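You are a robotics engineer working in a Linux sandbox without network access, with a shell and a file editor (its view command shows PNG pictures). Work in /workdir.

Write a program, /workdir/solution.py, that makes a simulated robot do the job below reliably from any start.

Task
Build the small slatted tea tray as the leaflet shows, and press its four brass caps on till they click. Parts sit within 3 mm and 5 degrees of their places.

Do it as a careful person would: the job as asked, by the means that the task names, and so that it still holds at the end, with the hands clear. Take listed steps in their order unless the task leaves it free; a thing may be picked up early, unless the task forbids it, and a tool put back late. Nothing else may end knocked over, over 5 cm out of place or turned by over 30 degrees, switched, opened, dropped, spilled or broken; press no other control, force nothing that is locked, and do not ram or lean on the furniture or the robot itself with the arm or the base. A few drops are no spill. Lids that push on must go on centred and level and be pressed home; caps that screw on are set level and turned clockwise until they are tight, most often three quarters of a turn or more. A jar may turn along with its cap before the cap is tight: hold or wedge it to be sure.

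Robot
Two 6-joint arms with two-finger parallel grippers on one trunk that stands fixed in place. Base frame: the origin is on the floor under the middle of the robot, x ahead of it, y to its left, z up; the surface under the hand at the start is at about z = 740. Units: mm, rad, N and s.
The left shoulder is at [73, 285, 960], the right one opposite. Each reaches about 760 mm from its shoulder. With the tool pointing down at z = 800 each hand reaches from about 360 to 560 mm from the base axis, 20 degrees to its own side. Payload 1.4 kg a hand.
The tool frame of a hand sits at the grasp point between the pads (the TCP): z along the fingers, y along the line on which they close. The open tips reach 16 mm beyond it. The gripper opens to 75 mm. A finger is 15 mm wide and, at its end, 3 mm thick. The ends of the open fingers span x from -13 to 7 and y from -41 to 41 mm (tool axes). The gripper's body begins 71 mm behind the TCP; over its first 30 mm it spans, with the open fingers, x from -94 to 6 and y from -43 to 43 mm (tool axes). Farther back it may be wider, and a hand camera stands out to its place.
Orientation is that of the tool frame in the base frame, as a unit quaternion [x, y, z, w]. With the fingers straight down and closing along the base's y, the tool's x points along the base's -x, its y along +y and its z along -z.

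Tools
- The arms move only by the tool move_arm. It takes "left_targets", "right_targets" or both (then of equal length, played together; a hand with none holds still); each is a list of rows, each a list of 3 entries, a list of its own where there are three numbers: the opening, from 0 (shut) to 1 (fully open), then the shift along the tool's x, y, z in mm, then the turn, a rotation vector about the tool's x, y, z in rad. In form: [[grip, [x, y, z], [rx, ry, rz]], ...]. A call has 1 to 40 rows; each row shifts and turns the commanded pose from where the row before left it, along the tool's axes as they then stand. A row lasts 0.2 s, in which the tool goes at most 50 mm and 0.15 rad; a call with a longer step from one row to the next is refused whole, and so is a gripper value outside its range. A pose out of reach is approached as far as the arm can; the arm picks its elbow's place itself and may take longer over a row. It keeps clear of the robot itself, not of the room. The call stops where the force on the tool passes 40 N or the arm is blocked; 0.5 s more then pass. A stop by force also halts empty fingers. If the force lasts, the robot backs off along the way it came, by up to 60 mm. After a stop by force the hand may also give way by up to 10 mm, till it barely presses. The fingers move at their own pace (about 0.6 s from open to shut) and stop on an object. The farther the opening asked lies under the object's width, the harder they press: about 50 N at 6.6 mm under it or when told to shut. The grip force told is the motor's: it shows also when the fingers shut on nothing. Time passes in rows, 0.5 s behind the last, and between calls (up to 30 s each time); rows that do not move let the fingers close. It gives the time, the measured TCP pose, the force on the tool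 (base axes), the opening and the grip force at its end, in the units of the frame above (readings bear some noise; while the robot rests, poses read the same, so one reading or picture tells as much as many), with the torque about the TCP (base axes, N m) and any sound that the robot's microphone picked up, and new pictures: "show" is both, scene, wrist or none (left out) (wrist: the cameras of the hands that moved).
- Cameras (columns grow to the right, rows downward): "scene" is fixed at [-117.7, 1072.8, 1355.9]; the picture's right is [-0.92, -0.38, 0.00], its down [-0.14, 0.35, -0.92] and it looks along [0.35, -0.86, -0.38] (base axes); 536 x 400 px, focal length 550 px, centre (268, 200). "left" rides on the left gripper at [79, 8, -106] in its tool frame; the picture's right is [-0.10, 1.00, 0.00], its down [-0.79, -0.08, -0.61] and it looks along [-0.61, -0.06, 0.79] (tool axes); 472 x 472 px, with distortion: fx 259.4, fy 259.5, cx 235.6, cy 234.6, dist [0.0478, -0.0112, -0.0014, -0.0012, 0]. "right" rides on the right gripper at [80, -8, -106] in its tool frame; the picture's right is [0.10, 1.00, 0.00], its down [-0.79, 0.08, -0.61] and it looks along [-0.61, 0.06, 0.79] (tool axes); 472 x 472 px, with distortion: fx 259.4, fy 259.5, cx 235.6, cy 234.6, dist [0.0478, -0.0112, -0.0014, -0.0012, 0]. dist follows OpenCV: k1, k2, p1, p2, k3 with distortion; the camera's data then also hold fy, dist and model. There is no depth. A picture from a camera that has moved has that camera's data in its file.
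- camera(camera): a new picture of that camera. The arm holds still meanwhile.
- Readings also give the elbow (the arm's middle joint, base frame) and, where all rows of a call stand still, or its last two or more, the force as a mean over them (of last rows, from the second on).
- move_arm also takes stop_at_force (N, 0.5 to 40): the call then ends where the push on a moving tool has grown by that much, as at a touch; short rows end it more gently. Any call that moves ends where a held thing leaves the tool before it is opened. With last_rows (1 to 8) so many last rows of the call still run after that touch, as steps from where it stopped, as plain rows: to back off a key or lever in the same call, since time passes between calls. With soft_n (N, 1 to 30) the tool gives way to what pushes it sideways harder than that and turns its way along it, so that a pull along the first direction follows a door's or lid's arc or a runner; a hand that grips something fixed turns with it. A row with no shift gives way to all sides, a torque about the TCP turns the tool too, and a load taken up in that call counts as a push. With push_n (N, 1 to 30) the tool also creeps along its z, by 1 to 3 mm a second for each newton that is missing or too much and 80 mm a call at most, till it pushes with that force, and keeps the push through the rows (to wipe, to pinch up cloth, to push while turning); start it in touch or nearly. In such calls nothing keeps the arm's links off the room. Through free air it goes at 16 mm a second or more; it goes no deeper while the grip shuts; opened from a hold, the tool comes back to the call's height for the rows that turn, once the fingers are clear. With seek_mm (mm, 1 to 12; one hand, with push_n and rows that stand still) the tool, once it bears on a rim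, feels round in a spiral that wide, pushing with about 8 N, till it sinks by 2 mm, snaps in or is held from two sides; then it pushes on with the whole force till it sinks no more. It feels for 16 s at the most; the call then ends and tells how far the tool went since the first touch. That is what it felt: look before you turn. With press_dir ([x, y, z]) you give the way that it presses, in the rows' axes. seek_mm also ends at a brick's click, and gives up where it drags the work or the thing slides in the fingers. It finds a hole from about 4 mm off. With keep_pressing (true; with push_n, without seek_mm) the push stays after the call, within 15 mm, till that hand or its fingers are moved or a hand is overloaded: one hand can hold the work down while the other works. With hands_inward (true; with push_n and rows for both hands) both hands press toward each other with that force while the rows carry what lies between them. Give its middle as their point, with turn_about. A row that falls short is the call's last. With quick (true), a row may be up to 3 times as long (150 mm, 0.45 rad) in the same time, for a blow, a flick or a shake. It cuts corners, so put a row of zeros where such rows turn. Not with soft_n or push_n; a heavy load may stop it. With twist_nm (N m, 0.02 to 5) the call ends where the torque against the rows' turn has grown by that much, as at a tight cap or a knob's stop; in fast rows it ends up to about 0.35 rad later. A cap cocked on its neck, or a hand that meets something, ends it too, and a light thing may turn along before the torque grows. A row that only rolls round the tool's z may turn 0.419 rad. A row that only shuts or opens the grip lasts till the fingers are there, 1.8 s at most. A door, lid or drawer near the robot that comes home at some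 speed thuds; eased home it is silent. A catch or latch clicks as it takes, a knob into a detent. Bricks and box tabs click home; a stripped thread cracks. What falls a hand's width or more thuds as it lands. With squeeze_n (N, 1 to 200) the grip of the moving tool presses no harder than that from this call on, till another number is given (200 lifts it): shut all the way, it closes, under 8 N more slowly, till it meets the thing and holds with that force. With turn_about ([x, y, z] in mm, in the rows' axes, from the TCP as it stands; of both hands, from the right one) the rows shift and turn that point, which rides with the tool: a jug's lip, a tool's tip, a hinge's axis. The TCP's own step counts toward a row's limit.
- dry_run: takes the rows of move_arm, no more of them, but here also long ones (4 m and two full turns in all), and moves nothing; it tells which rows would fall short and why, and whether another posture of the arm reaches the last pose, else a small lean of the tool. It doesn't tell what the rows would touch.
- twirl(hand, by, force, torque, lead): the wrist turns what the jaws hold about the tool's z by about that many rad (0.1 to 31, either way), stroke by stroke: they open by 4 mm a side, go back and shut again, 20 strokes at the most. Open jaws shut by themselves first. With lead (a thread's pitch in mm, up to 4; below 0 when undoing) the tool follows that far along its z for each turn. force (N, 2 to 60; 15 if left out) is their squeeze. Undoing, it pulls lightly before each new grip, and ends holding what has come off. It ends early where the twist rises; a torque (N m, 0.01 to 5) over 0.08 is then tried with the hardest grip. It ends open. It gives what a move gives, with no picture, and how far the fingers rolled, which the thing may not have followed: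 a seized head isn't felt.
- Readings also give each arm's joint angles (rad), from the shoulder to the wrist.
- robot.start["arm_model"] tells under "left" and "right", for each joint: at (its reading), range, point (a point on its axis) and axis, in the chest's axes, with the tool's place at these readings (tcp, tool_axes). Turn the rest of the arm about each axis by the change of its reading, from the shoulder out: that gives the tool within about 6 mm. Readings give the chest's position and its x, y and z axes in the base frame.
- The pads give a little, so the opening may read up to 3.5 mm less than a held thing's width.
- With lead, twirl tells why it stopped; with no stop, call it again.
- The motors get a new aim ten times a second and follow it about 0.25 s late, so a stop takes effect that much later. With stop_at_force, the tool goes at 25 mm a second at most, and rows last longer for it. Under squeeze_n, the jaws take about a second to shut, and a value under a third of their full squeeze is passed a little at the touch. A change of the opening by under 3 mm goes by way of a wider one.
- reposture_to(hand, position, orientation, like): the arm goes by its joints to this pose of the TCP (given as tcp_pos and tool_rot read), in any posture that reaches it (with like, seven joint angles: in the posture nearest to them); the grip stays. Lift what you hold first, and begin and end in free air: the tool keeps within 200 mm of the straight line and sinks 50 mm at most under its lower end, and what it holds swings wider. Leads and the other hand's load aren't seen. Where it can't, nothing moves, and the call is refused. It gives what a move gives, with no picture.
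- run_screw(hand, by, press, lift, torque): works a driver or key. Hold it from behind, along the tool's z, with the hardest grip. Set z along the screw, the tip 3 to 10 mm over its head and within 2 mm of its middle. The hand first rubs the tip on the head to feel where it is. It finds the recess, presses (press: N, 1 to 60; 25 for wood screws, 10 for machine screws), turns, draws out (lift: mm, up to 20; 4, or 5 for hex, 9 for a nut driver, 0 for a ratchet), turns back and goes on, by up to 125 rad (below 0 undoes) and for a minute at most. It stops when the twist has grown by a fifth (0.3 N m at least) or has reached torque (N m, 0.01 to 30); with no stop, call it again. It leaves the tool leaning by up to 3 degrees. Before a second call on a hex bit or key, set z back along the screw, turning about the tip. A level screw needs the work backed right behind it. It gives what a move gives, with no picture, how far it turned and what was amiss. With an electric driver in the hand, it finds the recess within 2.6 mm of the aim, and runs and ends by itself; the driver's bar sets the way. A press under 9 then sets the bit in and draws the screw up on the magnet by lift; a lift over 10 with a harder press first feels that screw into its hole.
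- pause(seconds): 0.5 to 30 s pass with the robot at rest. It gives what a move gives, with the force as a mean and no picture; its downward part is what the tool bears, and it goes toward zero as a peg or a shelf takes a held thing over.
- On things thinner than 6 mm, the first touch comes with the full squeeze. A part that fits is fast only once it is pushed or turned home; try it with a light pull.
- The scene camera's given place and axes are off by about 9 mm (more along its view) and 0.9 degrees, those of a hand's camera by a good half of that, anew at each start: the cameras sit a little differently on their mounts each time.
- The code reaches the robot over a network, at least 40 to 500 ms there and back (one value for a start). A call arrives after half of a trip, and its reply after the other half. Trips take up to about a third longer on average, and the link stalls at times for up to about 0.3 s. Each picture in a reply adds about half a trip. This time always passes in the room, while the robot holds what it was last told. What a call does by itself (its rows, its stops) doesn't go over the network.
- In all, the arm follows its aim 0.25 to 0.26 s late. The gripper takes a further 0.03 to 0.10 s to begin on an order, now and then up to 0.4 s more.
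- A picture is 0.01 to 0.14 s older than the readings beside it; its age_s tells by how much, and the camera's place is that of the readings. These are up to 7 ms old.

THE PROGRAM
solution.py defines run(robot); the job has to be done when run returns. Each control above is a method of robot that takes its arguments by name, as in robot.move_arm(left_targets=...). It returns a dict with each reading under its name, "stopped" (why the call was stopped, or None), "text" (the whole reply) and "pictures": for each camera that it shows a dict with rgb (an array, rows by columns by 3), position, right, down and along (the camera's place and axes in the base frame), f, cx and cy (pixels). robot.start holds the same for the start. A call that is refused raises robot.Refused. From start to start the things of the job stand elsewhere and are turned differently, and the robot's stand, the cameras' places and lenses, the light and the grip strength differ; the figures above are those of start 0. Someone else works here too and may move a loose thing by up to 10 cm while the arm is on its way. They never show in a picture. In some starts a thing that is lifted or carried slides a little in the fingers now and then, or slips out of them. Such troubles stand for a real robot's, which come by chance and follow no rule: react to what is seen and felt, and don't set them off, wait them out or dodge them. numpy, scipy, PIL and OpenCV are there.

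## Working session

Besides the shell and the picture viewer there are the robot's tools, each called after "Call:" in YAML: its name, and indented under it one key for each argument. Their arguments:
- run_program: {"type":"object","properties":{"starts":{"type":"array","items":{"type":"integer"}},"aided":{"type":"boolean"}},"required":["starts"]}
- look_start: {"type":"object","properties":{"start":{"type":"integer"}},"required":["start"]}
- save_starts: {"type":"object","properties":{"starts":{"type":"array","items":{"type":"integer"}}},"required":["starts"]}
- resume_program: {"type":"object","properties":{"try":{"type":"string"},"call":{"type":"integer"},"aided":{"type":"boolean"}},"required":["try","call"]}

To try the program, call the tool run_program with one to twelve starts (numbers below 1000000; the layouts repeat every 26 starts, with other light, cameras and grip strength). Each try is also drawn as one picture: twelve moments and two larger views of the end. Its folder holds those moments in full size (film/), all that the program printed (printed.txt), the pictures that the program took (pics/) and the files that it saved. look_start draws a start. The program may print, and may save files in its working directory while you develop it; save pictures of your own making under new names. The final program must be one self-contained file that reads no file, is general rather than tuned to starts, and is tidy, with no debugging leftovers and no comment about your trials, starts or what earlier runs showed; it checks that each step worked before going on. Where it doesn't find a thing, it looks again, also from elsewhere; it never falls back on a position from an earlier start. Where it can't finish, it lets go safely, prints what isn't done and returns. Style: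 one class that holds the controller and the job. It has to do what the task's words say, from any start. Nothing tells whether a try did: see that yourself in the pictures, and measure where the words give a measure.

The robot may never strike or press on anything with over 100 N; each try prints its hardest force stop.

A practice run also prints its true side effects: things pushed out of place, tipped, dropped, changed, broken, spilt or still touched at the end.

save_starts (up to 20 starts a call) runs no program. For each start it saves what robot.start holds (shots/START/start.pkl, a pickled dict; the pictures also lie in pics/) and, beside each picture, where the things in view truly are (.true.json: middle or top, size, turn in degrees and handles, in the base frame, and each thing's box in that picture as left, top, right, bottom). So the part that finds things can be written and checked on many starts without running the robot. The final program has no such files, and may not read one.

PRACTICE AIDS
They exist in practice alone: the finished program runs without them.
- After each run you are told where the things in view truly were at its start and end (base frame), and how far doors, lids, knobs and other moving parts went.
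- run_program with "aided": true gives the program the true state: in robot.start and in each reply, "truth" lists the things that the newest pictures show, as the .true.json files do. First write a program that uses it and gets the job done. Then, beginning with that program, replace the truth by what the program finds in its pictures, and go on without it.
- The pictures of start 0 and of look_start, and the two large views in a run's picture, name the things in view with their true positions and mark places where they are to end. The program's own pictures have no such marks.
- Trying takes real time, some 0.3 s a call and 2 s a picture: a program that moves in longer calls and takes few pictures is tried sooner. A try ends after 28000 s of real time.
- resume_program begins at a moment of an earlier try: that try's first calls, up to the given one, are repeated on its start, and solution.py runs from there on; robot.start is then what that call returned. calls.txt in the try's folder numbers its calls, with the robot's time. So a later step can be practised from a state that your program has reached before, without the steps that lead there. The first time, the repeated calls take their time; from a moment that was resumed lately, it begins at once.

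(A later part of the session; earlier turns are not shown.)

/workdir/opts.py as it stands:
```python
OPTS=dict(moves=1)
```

```bash
cd /workdir; for s in 8 5 12; do echo == $s; grep -E "TRY|FRAME" runs/019_start$s/log.txt | cut -d']' -f2- | tr -s ' ' | awk '/TRY/{printf "%s",$0} /FRAME/{print " f",$2,$3}' | grep -E "TRY [DFS]|TRY A" | sort -s -k2,2| cut -c5-150; done; grep -h SEEK runs/019_start8/log.txt | head -1
```

```text
== 8
 A 0 (1, 1) | [0.3 0.1 2.7] | [0.3 0.1 2.7] | [-0. 2.1 0.3] [ 0.5 0.1 -0. ] | [-0. 2.1 0.3] f 0.2 -0.0
 A 0 (1, 1) | [0.2 0.3 2.8] | [0.2 0.3 2.8] | [0.8 1.4 0.1] [ 0.2 -0.2 -0.1] | [0.8 1.4 0.1] f 0.5 0.0
 A 0 (1, 1) | [0.2 0.1 3.5] | [0.2 0.1 3.5] | [-0.4 1.4 0.3] [0.6 0.3 0. ] | [-0.4 1.4 0.3] f 0.4 -0.1
 A 0 (1, 1) | [-0.1 0.1 3.3] | [-0.1 0.1 3.3] | [-1.1 2.5 0.3] [ 0.5 0.1 -0.2] | [-1.1 2.5 0.3] f 0.2 -0.0
 A 0 (1, 1) | [0.4 0.5 2.3] | [0.4 0.5 2.3] | [-0.3 2.2 0.1] [ 0.4 -0.2 -0.1] | [-0.3 2.2 0.1] f 0.1 0.0
 A 0 (1, 1) | [ 0.2 -0.5 1.8] | [ 0.2 -0.5 1.8] | [0.1 2.6 0.1] [ 0.6 -0.2 -0.2] | [0.1 2.6 0.1] f 0.2 0.2
 D 0 (1, -1) | [-1.9 2.4 3.1] | [1.1 0.8 0.8] | [ 1.3 1.1 -2.7] [ 0.2 0.3 -0.4] | [ 1.3 1.1 -2.7] f 0.1 0.1
 D 0 (1, -1) | [-1.4 2.1 3.4] | [0.5 0.4 1.4] | [ 1.1 1.3 -2.7] [ 0.8 0.4 -0.5] | [ 1.1 1.3 -2.7] f 0.2 0.0
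 D 0 (1, -1) | [-2.2 1.9 3. ] | [1. 0. 1.8] | [ 1.7 1.3 -2.2] [ 0.2 0.2 -0.5] | [ 1.7 1.3 -2.2] f 0.1 -0.1
 D 0 (1, -1) | [-2.3 2. 2.8] | [0.6 0.2 1.5] | [ 1. 1.3 -1.6] [ 0.4 -0. -0.5] | [ 1. 1.3 -1.6] f 0.1 0.0
 D 2 (1, -1) | [-1.9 1.5 3.7] | [ 0.9 -0.6 1.6] | [ 1.9 0.8 -8.9] [ 0.4 -0.3 -0.2] | [ 2.2 0.4 -20.1] f 0.3 -0.0
 D 0 (1, -1) | [-2.8 2. 3.1] | [ 0.6 -0.5 1.4] | [ 1.5 1. -0.6] [ 0.4 -0.2 -0.4] | [ 1.5 1. -0.6] f 0.1 0.0
 F 0 (1, -1) | [0.6 2.6 1.6] | [0.2 2.3 1.6] | [1.5 3.8 0.2] [ 1. -0.2 -0.4] | [1.5 3.8 0.2] f 0.2 -0.1
 F 0 (1, -1) | [ 0.1 2.3 -0.7] | [-0.7 0.8 -1.5] | [ 1.4 1. -2.8] [ 0.4 0.3 -0.5] | [ 1.4 1. -2.8] f 0.0 -0.0
 F 2 (1, -1) | [ 0.7 1.8 -0.8] | [-0.6 0.1 -1.4] | [ 2.1 1. -9.4] [ 0.4 -0.5 -0.3] | [ 2.2 0.7 -19.8] f 0.3 0.1
 F 0 (1, -1) | [-0.3 1.1 -1.4] | [-1.1 0.3 -1.4] | [ 0.7 1.2 -2.5] [ 0.4 -0.3 -0.5] | [ 0.7 1.2 -2.5] f 0.1 -0.1
 F 0 (1, -1) | [-0.2 2.3 -0.4] | [-0.8 1.9 -0.8] | [ 1.3 1. -0.2] [ 1. -0.5 -0.2] | [ 1.3 1. -0.2] f 0.3 -0.0
 F 0 (1, -1) | [-0.2 1.1 -1.3] | [-1. 0.4 -1.4] | [ 1.5 1.3 -1.6] [ 0.7 -0. -0.6] | [ 1.5 1.3 -1.6] f 0.2 0.0
 S 0 (1, 1) | [0.3 0.8 2.7] | [0.3 0.8 2.7] | [ 2.5 1.7 -1.8] [ 1.3 -0.5 0.5] | [ 9.7 -7.5 11. ] f 0.4 0.2
 S 2 (1, 1) | [-0.6 0.1 2.5] | [-0.6 0.1 2.5] | [ 1.4 0.7 -5.3] [3. 0.1 0.6] | [ 4. -10.2 5.9] f 5.9 2.2
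 S 2 (1, 1) | [ 0.3 -1.3 1.4] | [ 0.3 -1.3 1.4] | [ 1.4 -0.2 -11.5] [-0. 3. 0.2] | [ 1.7 -2.8 19.6]
== 5
 A 0 (1, 1) | [-0.6 0.1 0.8] | [-0.6 0.1 0.8] | [-3.3 -0.5 -0.1] [-0.5 0.5 -0.1] | [-3.3 -0.5 -0.1] f 0.3 0.0
 A 0 (1, 1) | [0.4 1. 4.1] | [0.4 1. 4.1] | [-1.6 -1.6 -0. ] [-0.2 0.4 0.1] | [-1.6 -1.6 -0. ] f 0.3 0.1
 A 0 (1, 1) | [-0.5 0. 3.9] | [-0.5 0. 3.9] | [-3.4 -1.8 0.1] [-0.6 0.6 -0.1] | [-3.4 -1.8 0.1] f 0.2 0.0
 A 0 (1, 1) | [ 0.7 -0.6 3.3] | [ 0.7 -0.6 3.3] | [-1.6 -1.2 -0.7] [-0.6 0.5 -0.2] | [-1.6 -1.2 -0.7] f 0.4 0.0
 A 0 (1, 1) | [0.7 0.6 2.1] | [0.7 0.6 2.1] | [-1.2 -1.2 -0. ] [-0.1 0.5 0.1] | [-1.2 -1.2 -0. ] f 0.0 0.0
 A 0 (1, 1) | [0.3 0. 3.5] | [0.3 0. 3.5] | [-1.5 -1.8 0.3] [-0.6 0.5 -0.1] | [-1.5 -1.8 0.3] f 0.2 0.1
 D 2 (1, 1) | [-2.5 -1.7 4.7] | [0.4 0.3 3.2] | [ 1. -0.9 -7.1] [-0.3 -0.1 -0.2] | [ 0.9 -0.6 -19.2] f 0.4 -0.2
 D 2 (1, 1) | [-2.4 -1.3 4. ] | [0.1 0.8 3.1] | [ 0.9 -0.5 -6.7] [-0.5 0.2 0. ] | [ 0.8 -0.2 -18.2] f 0.1 -0.0
 D 2 (1, 1) | [-0.4 -1.9 3.5] | [ 0.2 -0.1 3.4] | [ 0.8 -1. -6.4] [-0.6 -0.1 -0.2] | [ 0.8 -0.7 -18.2] f 0.3 -0.2
 D 2 (1, 1) | [-2.7 -1.6 5.1] | [-0.3 0.3 3.6] | [ 0.9 -0.6 -8.3] [-0.1 -0.3 0. ] | [ 0.7 -0.4 -18.6] f 0.4 0.0
 D 0 (1, 1) | [-0.7 -2. 3.3] | [ 0.8 -0.7 2.3] | [ 0.5 -1.3 -0.8] [-0.2 0. -0. ] | [ 0.5 -1.3 -0.8] f 0.3 -0.1
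 D 2 (1, 1) | [-2.3 -1.1 4. ] | [0.6 0.5 2.9] | [ 0.7 -0.6 -6.9] [-0.5 -0.3 -0. ] | [ 0.4 -0.4 -18.9] f 0.6 -0.0
 F 2 (1, 1) | [ 0.8 -1.4 -0.1] | [ 0.5 -0.8 -0.6] | [ 1.3 -0.7 -8.2] [-0.5 -0.1 -0. ] | [ 0.9 -0.6 -17.3] f 0.5 0.1
 F 2 (1, 1) | [ 0.4 -2.5 0.2] | [ 0.4 -1.3 -0.6] | [ 1. -0.8 -8.7] [-0.3 -0.1 -0.1] | [ 0.6 -0.6 -18.2] f 0.6 -0.1
 F 2 (1, 1) | [ 0.7 -2.6 0.7] | [ 0.7 -0.4 -1.3] | [ 1.2 -0.7 -8.4] [-0.5 -0.1 -0.1] | [ 0.9 -0.7 -19. ] f 0.5 -0.0
 F 2 (1, 1) | [ 0.3 -1.6 -0.4] | [-0.5 0.1 -1.1] | [ 0.9 -0.9 -7.6] [-0.4 0. -0.1] | [ 0.4 -0.3 -18.6] f 0.3 -0.2
 F 0 (1, 1) | [-1.2 -2.4 4.1] | [-1.9 -1. 3.2] | [-1. -2.8 2.4] [-1.2 0.3 -0.2] | [-1. -2.8 2.4] f 0.1 0.2
 F 2 (1, 1) | [ 0.7 -2.4 0.5] | [ 0.1 -0.4 -1.2] | [ 0.9 -0.8 -7.4] [-0.6 0.1 -0. ] | [ 1.1 -0.5 -17.9] f 1.0 -0.1
 S 0 (1, 1) | [0.6 0. 3.8] | [0.6 0. 3.8] | [-1.6 -1.1 -1. ] [-1.4 0.7 0.6] | [8.8 9.1 9.7] f 0.6 -0.2
 S 0 (1, 1) | [-0.5 -1.2 4.3] | [-0.5 -1.2 4.3] | [-2.7 -0.7 -1.1] [-0.8 0.1 0.4] | [6.4 9. 8.6] f 0.3 0.1
 S 2 (1, 1) | [0.2 0.9 3.7] | [0.2 0.9 3.7] | [ -1.2 0.4 -10.2] [-1.7 0.6 0.6] | [ 0.6 1.4 19.1]
== 12
 A 0 (1, 1) | [-0. 0.4 3. ] | [-0. 0.4 3. ] | [0.6 1.4 0.1] [ 0.2 0.1 -0.3] | [0.6 1.4 0.1] f 0.4 0.1
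 A 0 (1, 1) | [0.2 0.4 2.7] | [0.2 0.4 2.7] | [ 1.6 1. -1.2] [ 0.3 -0.4 -0. ] | [ 1.6 1. -1.2] f 1.0 0.0
 A 0 (1, 1) | [1. 0.9 4. ] | [1. 0.9 4. ] | [2.2 1.9 1. ] [ 0.8 -0.6 -0.5] | [2.2 1.9 1. ] f 0.4 -0.1
 A 0 (1, 1) | [0. 0.2 1.7] | [0. 0.2 1.7] | [2.2 1.6 0.6] [ 0.5 -0.5 -0.3] | [2.2 1.6 0.6] f 0.4 0.1
 A 0 (1, 1) | [0.1 0.2 2.4] | [0.1 0.2 2.4] | [2. 1.8 1. ] [ 0.6 -0.6 -0.3] | [2. 1.8 1. ] f 0.1 0.0
 A 0 (1, 1) | [-0.1 0.6 1.4] | [-0.1 0.6 1.4] | [1.8 1.5 0.1] [ 0.6 -0.6 -0.6] | [1.8 1.5 0.1] f 0.3 0.0
 D 0 (1, -1) | [-3.3 1.8 2. ] | [-2.5 0.6 0.9] | [-3. 1.5 0.1] [0.9 0.4 0.2] | [-3. 1.5 0.1] f 1.3 0.0
 D 0 (1, -1) | [-1.3 3.2 4.3] | [-0.1 1.8 3. ] | [-1.3 4.2 2.4] [ 1.5 0.8 -0.2] | [-1.3 4.2 2.4] f 0.4 0.1
 D 0 (1, -1) | [-3.5 2.4 2.3] | [-1.4 0.6 0.8] | [-2. 2. 0.7] [ 1.2 0.7 -0.3] | [-2. 2. 0.7] f 0.1 -0.0
 D 1 (1, -1) | [-2.3 1.8 3.2] | [-1.7 0.8 2. ] | [-1.1 0.7 -4.7] [0.5 0.5 0. ] | [-0.8 0.3 -6.9] f 0.1 0.0
 D 1 (1, -1) | [-4. 2.1 2.2] | [-2.9 0.6 -0.5] | [-3.5 0.7 -6.1] [ 0.7 0.8 -0. ] | [-3.5 0.6 -7.3] f 0.1 0.1
 D 0 (1, -1) | [-2.8 3.4 2.7] | [-1.8 1.7 2.1] | [-1.5 2. 0.4] [ 0.9 0.1 -0.5] | [-1.5 2. 0.4] f 0.2 -0.1
 F 0 (1, -1) | [ 0.1 2.8 -0.4] | [ 0.1 2.4 -0.4] | [-0.6 2. 0.1] [ 1. 0.3 -0.5] | [-0.6 2. 0.1] f 0.1 0.0
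 F 0 (1, -1) | [1.1 2.3 3.2] | [1.1 1.9 3. ] | [0.7 3.5 2.6] [ 1.6 0.4 -0.3] | [0.7 3.5 2.6] f 0.1 -0.1
 F 0 (1, -1) | [1.4 2.8 1.4] | [1.6 2.4 1.3] | [0.7 3.1 0.9] [ 1.3 0.3 -0.3] | [0.7 3.1 0.9] f 0.1 -0.1
 F 0 (1, -1) | [0.3 2.8 0.4] | [ 0.9 1.6 -0.5] | [0.1 2.2 0.7] [ 0.8 -0.1 -0.5] | [0.1 2.2 0.7] f 0.3 -0.0
 F 0 (1, -1) | [1.7 3.7 0.4] | [1.9 3. 0.3] | [1.3 2.8 0.7] [ 0.7 -0.3 -0.3] | [1.3 2.8 0.7] f 0.1 -0.1
 F 0 (1, -1) | [-0.4 3. -0.1] | [ 0. 2.7 -0.4] | [-0.4 2.6 0.3] [ 0.9 -0.1 -0.5] | [-0.4 2.6 0.3] f 0.1 0.0
 S 0 (1, 1) | [0.2 0.5 2.2] | [0.2 0.5 2.2] | [ 0.9 1.8 -1.2] [ 0.6 -0.7 0.1] | [-2.9 -1.4 7.9] f 0.1 -0.0
 S 0 (1, 1) | [-1. 0.3 1.3] | [-1. 0.3 1.3] | [ 2.1 -0.6 -1. ] [ 1.1 -0.1 -0.3] | [ 0.6 -6.3 8.7] f 0.2 0.2
 S 2 (1, 1) | [ 0.4 -0.4 2.6] | [ 0.4 -0.4 2.6] | [ -0.7 -1. -10.7] [-0.2 1.5 -0.3] | [-1.7 -3.1 15.1]
[258 621s] SEEK time_s: 620.9 | left_tcp_pos: [348.1, 36.1, 806.5] | left_tool_rot: [-0.343, 0.939, -0.017, 0.019] | left_contact_force: [1.6, 2.2, 8.3] | left_mean force: [-0.36, 1.0, 7.97] | left_moment: [-0.11, 0.25, 0.02] | left_gripper_width: 9.1 | left_grip_force: 56.7 | left_joint angles: [0.637, 0.606, 0.0, 1.745, 0.742, 1.585, 1.339] | left_elbow: [195.7, 197.7, 1178.5] | right_tcp_pos: [235.1, -446.9, 945.2] | right_tool_rot: [0.338, 0.941, 0.0, -0.007] | right_contact_force: [0.4, 0.7, 0.0] | right_mean force: [0.0, 0.08, 0.06] | right_moment: [0.02, 0.02, 0.03] | right_gripper_width: 0.0 | right_grip_force: 44.1 | right_joint angles: [-0.695, 0.023, 0.0, 1.944, 1.187, 1.576, -0.005] | right_elbow: [80.1, -315.3, 1224.8] | left joint
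```

```bash
cd /workdir && ls && cat mk.sh && wc -l src/*.py
```

```text
base.py
cal009.pkl
dev.py
devbase.py
ds.py
ev.pkl
exp2.py
exp3.py
exp4.py
exp5.py
fit0.py
kin.py
lay.py
m1.pkl
m1.py
m2.py
m3.py
m4.py
m5.py
mk.sh
mont.py
o1.py
o2.py
o3.py
o4.py
off.py
opts.py
pics
plot.py
plotlay.py
runs
sg.pkl
shots
solution.py
src
start0
t1.py
t10.py
t11.py
t12.py
t13.py
t14.py
t15.py
t16.py
t17.py
t18.py
t2.py
t3.py
t4.py
t5.py
t6.py
t7.py
t8.py
t9.py
v
vd.py
vis0.py
#!/bin/bash
# mk.sh [opts.py] : dev build ; mk.sh final : final build
cd /workdir
if [ "$1" = final ]; then cat src/[a-e]_*.py > solution.py; else cat src/[a-e]_*.py dev.py ${1:-opts.py} > solution.py; fi
python3 -c "import ast;ast.parse(open('solution.py').read())" && wc -l solution.py
  147 src/a_geom.py
  154 src/b_shapes.py
  444 src/c_vision.py
  114 src/d_grips.py
  459 src/e_job.py
 1318 total
```

```bash
cd /workdir && cat src/a_geom.py src/b_shapes.py
```

```text
"""Builds the slatted tea tray: pan, bearers, slats, end rails and caps go into or onto the frame."""
from types import SimpleNamespace as Record

import cv2
import numpy as np

# ---------------------------------------------------------------- rigid motions (mm, rad)

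X, Y, Z = np.eye(3)
DOWN = np.diag([-1.0, 1.0, -1.0])


def rotation(vector):
    return cv2.Rodrigues(np.asarray(vector, float))[0]


def quaternion_matrix(quaternion):
    x, y, z, w = np.asarray(quaternion) / np.linalg.norm(quaternion)
    cross = np.array([[0, -z, y], [z, 0, -x], [-y, x, 0]])
    return np.eye(3) + 2 * w * cross + 2 * cross @ cross


def rotation_vector(matrix):
    sine = np.array([matrix[2, 1] - matrix[1, 2], matrix[0, 2] - matrix[2, 0], matrix[1, 0] - matrix[0, 1]]) / 2
    size, cosine = np.linalg.norm(sine), (np.trace(matrix) - 1) / 2
    if size < 1e-4:
        return sine if cosine > 0 else cv2.Rodrigues(np.ascontiguousarray(matrix))[0].ravel()
    return sine * np.arctan2(size, cosine) / size


def pose(position=(0, 0, 0), matrix=None):
    result = np.eye(4)
    result[:3, 3] = position
    if matrix is not None:
        result[:3, :3] = matrix
    return result


def flat_pose(x, y, z, yaw=0.0):
    return pose((x, y, z), rotation(Z * yaw))


def inverse(motion):
    return pose(-motion[:3, :3].T @ motion[:3, 3], motion[:3, :3].T)


def from_step(step):
    return pose(step[:3], rotation(step[3:]))


def to_step(motion):
    return np.r_[motion[:3, 3], rotation_vector(motion[:3, :3])]


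def apply(motion, points):
    return np.asarray(points) @ motion[:3, :3].T + motion[:3, 3]


def raised(motion, height):
    return pose(Z * height) @ motion


def heading(motion):
    return np.arctan2(motion[1, 0], motion[0, 0])


def unit(vectors):
    return vectors / np.maximum(np.linalg.norm(vectors, axis=-1, keepdims=True), 1e-9)


def tool_attitude(yaw, lean=0.0, side=0.0):
    """Fingers down with the camera behind them as seen along yaw; then leant forward and sideways."""
    return rotation(Z * yaw) @ DOWN @ rotation(X * side) @ rotation(-Y * lean)


# ---------------------------------------------------------------- the arm

# Joints, counted alike on both arms: turret, shoulder, elbow, pitch, swing, roll.
SHOULDER_OUT, UPPER_ARM, WRIST_LINK = 20.0, 264.0, 73.9
FOREARM, FOREARM_BEND = np.hypot(245.0, 60.0), np.arctan2(245.0, 60.0) - np.pi / 2
WRIST_TO_TCP = np.array([44.0, 0.0, 166.3])
JOINT_LOW = np.array([-1.9, -1.5, 0.36, -1.53, -1.53, -2.06])
JOINT_HIGH = np.array([1.9, 2.06, 3.05, 1.53, 1.53, 2.06])


def arm_points(root, joints):
    """Elbow, pitch joint and wrist, and the tool's attitude."""
    turret, shoulder, elbow, pitch, swing, roll = joints
    out = np.array([np.cos(turret), np.sin(turret), 0.0])
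    fore, hand = shoulder + elbow + FOREARM_BEND, shoulder + elbow + pitch
    first = root + out * (SHOULDER_OUT + UPPER_ARM * np.sin(shoulder)) + Z * UPPER_ARM * np.cos(shoulder)
    second = first + FOREARM * (out * np.sin(fore) + Z * np.cos(fore))
    third = second + WRIST_LINK * (out * np.sin(hand) + Z * np.cos(hand))
    attitude = (rotation(Z * turret) @ rotation(Y * (hand - np.pi)) @ rotation(X * swing)
                @ rotation(Z * roll) @ DOWN)
    return first, second, third, attitude


def forward(root, joints):
    *_, wrist, attitude = arm_points(root, joints)
    return pose(wrist + attitude @ WRIST_TO_TCP, attitude)


def solve(root, tools):
    """Joint angles for one tool pose or a stack of them; an elbow under 0.24 marks a pose out of reach."""
    attitude = tools[..., :3, :3]
    wrist = tools[..., :3, 3] - attitude @ WRIST_TO_TCP - root
    turret = np.arctan2(wrist[..., 1], wrist[..., 0])
    c, s = np.cos(turret)[..., None], np.sin(turret)[..., None]
    turned = attitude @ DOWN
    first, third = c * turned[..., 0, :] + s * turned[..., 1, :], turned[..., 2, :]
    second = c * turned[..., 1, :] - s * turned[..., 0, :]
    hand = np.arctan2(first[..., 2], third[..., 2]) + np.pi
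    swing = -np.arcsin(np.clip(second[..., 2], -1, 1))
    roll = np.arctan2(second[..., 0], second[..., 1])
    out = np.hypot(wrist[..., 0], wrist[..., 1]) - SHOULDER_OUT - WRIST_LINK * np.sin(hand)
    up = wrist[..., 2] - WRIST_LINK * np.cos(hand)
    cosine = (out ** 2 + up ** 2 - UPPER_ARM ** 2 - FOREARM ** 2) / (2 * UPPER_ARM * FOREARM)
    bend = np.arccos(np.clip(cosine, -1, 1)) - np.maximum(cosine - 1, 0)
    shoulder = np.arctan2(out, up) - np.arctan2(FOREARM * np.sin(bend), UPPER_ARM + FOREARM * np.cos(bend))
    elbow = bend - FOREARM_BEND
    return np.stack([turret, shoulder, elbow, hand - shoulder - elbow, swing, roll], -1)


def joint_room(joints):
    """How far the joint nearest to a limit still is from it."""
    return np.minimum(joints - JOINT_LOW, JOINT_HIGH - joints).min(-1)


def reachable(joints):
    """The nearest joint angles within the limits; an arm that would have to be longer points the same way."""
    short = max(JOINT_LOW[2] + 0.04 - joints[2], 0)
    return np.clip(joints + short * np.array([0, -0.49, 1, -0.51, 0, 0]), JOINT_LOW + 0.04, JOINT_HIGH - 0.04)


def paced(corners, stride=40.0):
    """Rows of joint angles along a path through corners: eased in and out, no faster than the arm follows calmly."""
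    corners = np.array(corners)
    tools = [forward(np.zeros(3), joints) for joints in corners]
    steps = np.array([to_step(inverse(a) @ b) for a, b in zip(tools, tools[1:])])
    effort = np.max([np.abs(np.diff(corners, axis=0))[:, :4].max(1) / 0.1, np.linalg.norm(steps[:, :3], axis=1) / stride,
                     np.linalg.norm(steps[:, 3:], axis=1) / 0.125], 0)
    marks = np.r_[0, np.cumsum(effort + 1e-6)]
    count = int(marks[-1] + 2.5)
    speeds = np.minimum(np.minimum(np.arange(count) + 1, count - np.arange(count)) / 2.5, 1)
    reached = np.cumsum(speeds) / speeds.sum() * marks[-1]
    return list(np.stack([np.interp(reached, marks, angles) for angles in corners.T], 1))


# ---------------------------------------------------------------- shapes

# A shape is a table of short pieces of edge and some boxes that hide what lies behind them. A piece holds
# its bevel's axis (0:3), its direction (3:6), its outward direction (6:9), half the angle through which the
# surface turns there (9), the bevel's radius (10) and its length (11).
ROUND = np.pi / 2


def edge(start, end, outward, spread=np.pi / 4, bevel=0.6, spacing=5.0):
    start, end, outward = np.asarray(start, float), np.asarray(end, float), unit(np.asarray(outward, float))
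    length = np.linalg.norm(end - start)
    count = max(1, int(length / spacing))
    points = start + np.outer((np.arange(count) + 0.5) / count, end - start)
    if spread < ROUND:
        points -= outward * bevel / np.cos(spread)
    rest = np.r_[(end - start) / length, outward, spread, bevel, length / count]
    return np.c_[points, np.tile(rest, (count, 1))]


def face(corners, normal, **style):
    """The edges round a flat face; its corners run counter-clockwise about the normal, those of a hole clockwise."""
    corners = np.asarray(corners, float)
    return np.vstack([edge(a, b, normal + unit(np.cross(b - a, normal)), **style)
                      for a, b in zip(corners, np.roll(corners, -1, 0))])


def prism(corners, depth, **style):
    """The edges of the solid that lies behind a face by the vector depth."""
    corners, normal = np.asarray(corners, float), -unit(np.asarray(depth, float))
    pieces = [face(corners, normal, **style), face(corners[::-1] + depth, -normal, **style)]
    sides = unit(np.cross(np.roll(corners, -1, 0) - corners, normal))
    for corner, before, after in zip(corners, np.roll(sides, 1, 0), sides):
        turn = np.arctan2(np.cross(before, after) @ normal, before @ after)
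        if turn > 0.1:
            pieces.append(edge(corner, corner + depth, before + after, turn / 2, **style))
    return np.vstack(pieces)


def rectangle(half_x, half_y, z):
    return np.array([[half_x, half_y, z], [-half_x, half_y, z], [-half_x, -half_y, z], [half_x, -half_y, z]])


def circle(x, y, z, radius, count=12):
    angles = np.arange(count) * 2 * np.pi / count
    return [x, y, z] + radius / np.cos(np.pi / count) * np.c_[np.cos(angles), np.sin(angles), 0 * angles]


def rounded_rectangle(half_x, half_y, z, radius):
    angles = np.linspace(0, np.pi / 2, 4) + np.arange(4)[:, None] * np.pi / 2
    arcs = radius * np.stack([np.cos(angles), np.sin(angles), 0 * angles], -1)
    return (rectangle(half_x - radius, half_y - radius, z)[:, None] + arcs).reshape(-1, 3)


def shank(x, y, low, high, radius):
    return np.vstack([edge((x, y, low), (x, y, high), way, ROUND, radius, 2.5) for way in (X + 0.1 * Y, -X - 0.1 * Y)])


def lathe(profile, count=16):
    """The rings of a solid turned about z; its profile (radius, height) runs counter-clockwise round the material."""
    profile = np.asarray(profile, float)
    normals = unit(np.diff(profile, axis=0)[:, ::-1] * (1, -1))
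    pieces = []
    for (radius, z), before, after in zip(profile[1:], normals, normals[1:]):
        corners, (out, up) = circle(0, 0, z, radius, count), unit(before + after)
        pieces += [edge(a, b, unit((a + b) * (1, 1, 0)) * out + Z * up, np.arccos(before @ after) / 2, 0.1)
                   for a, b in zip(corners, np.roll(corners, -1, 0))]
    return np.vstack(pieces)


def box(x, y, z):
    return np.sort(np.array([x, y, z], float), 1).T


def make_shape(colour, pieces, boxes):
    return Record(colour=colour, pieces=np.vstack(pieces), boxes=np.array(boxes).reshape(-1, 2, 3))


SIGNS = [(1, 1), (-1, 1), (-1, -1), (1, -1)]
RIM_HEIGHT, PIN_HEIGHT, PIN_X, PIN_Y, POCKET_X, SLAT_PITCH = 46.0, 66.0, 107.0, 52.0, 60.0, 21.0


def frame_shape():
    side = [(100, 64), (65.5, 64), (65.5, 70), (54.5, 70), (54.5, 64), (-54.5, 64), (-54.5, 70), (-65.5, 70),
            (-65.5, 64), (-100, 64)]
    opening = np.c_[np.r_[side, -np.array(side)], np.full(20, RIM_HEIGHT)]
    pieces = [face(outline, normal, bevel=0.35, spacing=7.0) for outline, normal in (
        (rectangle(114, 76, RIM_HEIGHT), Z), (rectangle(114, 76, 24)[::-1], -Z), (rectangle(112, 73.8, 5.5)[::-1], -Z))]
    pieces.append(face(opening[::-1], Z, bevel=0.35))
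    boxes = [box((-111.5, 111.5), (-73.5, 73.5), (6.5, 24))]
    for sign in (1, -1):
        boxes += [box((100 * sign, 114 * sign), (-76, 76), (24, RIM_HEIGHT)),
                  box((-114, 114), (70 * sign, 76 * sign), (24, RIM_HEIGHT))]
        boxes += [box(span, (64 * sign, 70 * sign), (24, RIM_HEIGHT)) for span in ((-100, -66), (-54, 54), (66, 100))]
    for a, b in SIGNS:
        pieces += [edge((114 * a, 76 * b, 24), (114 * a, 76 * b, RIM_HEIGHT), (a, b, 0), bevel=2.5, spacing=7.0),
                   shank(PIN_X * a, PIN_Y * b, RIM_HEIGHT + 2, PIN_HEIGHT - 1.2, 2.9),
                   face(circle(PIN_X * a, PIN_Y * b, PIN_HEIGHT, 2.9, 6), Z, bevel=1.3)]
        boxes.append(box((PIN_X * a - 2.3, PIN_X * a + 2.3), (PIN_Y * b - 2.3, PIN_Y * b + 2.3), (24, PIN_HEIGHT - 1)))
    return make_shape('red', pieces, boxes)


def finger_shape(width):
    front = [(5.94, 2.68, 13.57), (6.17, 7.46, -14.1), (6.1, 23.0, -51.4)]
    back = [(5.01, 0.19, 14.3), (-8.42, -0.19, 11.41), (-60.0, 2.65, -47.8)]
    pieces = []
    for sign in (1, -1):
        outer, inner = [(np.array(line) + Y * width / 2) * (1, sign, 1) for line in (front, back)]
        pieces += [edge(a, b, Y * sign, ROUND, 0.0, 3.0) for a, b in zip(outer, outer[1:])]
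        pieces.append(edge(inner[0], outer[0], Z + X, ROUND, 0.0, 1.2))
        if width > 30:
            pieces += [edge(a, b, -Y * sign, ROUND, 0.0, 4.0) for a, b in zip(inner, inner[1:])]
    return make_shape('black', pieces, [])


def pan_shape():
    rim = rounded_rectangle(98.5, 62.5, 14.5, 8)
    return make_shape('black', [face(rim, Z, spacing=8.0), face(rim[::-1] - 14.5 * Z, -Z, spacing=8.0),
                                prism(rectangle(24.8, 5.8, 23), -Z * 18, spacing=3.0)],
                      [box((-25, 25), (-6, 6), (0, 23)), box((-96, 96), (-60, 60), (0.5, 6))])


def bearer_shape():
    profile, boxes = [(-69.5, 0), (69.5, 0)], [box((-69.5, 69.5), (-5, 5), (0, 9))]
    notches = (2.5 - np.arange(6)) * SLAT_PITCH
    for high, low in zip(np.r_[69.5, notches - 7.5], np.r_[notches + 7.5, -69.5]):
        profile += [(high, 9), (high, 16.5), (high - 1.5, 18), (low + 1.5, 18), (low, 16.5), (low, 9)]
        boxes.append(box((low + 0.3, high - 0.3), (-5, 5), (0, 17.3)))
    corners = np.insert(np.array(profile[:2] + profile[3:-1]), 1, -5, axis=1)
    return make_shape('tan', [prism(corners, Y * 10, bevel=0.2, spacing=2.0)], boxes)


def rail_shape():
    holes = [face(circle(x, 0, 12, 3.45, 10)[::-1], Z, bevel=0.2) for x in (PIN_Y, -PIN_Y)]
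    return make_shape('red', [prism(rectangle(76, 12, 12), -Z * 12, bevel=0.75, spacing=4.0)] + holes,
                      [box((-76, 76), (-12, 12), (0, 12))])


def slat_shape():
    return make_shape('red', [prism(rectangle(99, 7, 14), -Z * 14, bevel=0.8, spacing=4.0)],
                      [box((-99, 99), (-7, 7), (0, 14))])


def cap_shape():
    profile = [(3.75, 5), (3.75, 0), (8, 0), (8, 10.2), (6.2, 12.6), (3.5, 13.55), (0, 14)]
    return make_shape('brass', [lathe(profile), shank(0, 0, 0, 10.2, 8.0)], [box((-5.5, 5.5), (-5.5, 5.5), (0.5, 12.5))])


SHAPES = {'frame': frame_shape(), 'pan': pan_shape(), 'bearer': bearer_shape(), 'slat': slat_shape(),
          'rail': rail_shape(), 'cap': cap_shape()}
SIZES = {'frame': (228, 152, 46), 'pan': (197, 125, 23), 'bearer': (139, 10, 18), 'slat': (198, 14, 14),
         'rail': (152, 24, 12), 'cap': (16, 16, 14)}
BOARD = (330, 230, 8)
```

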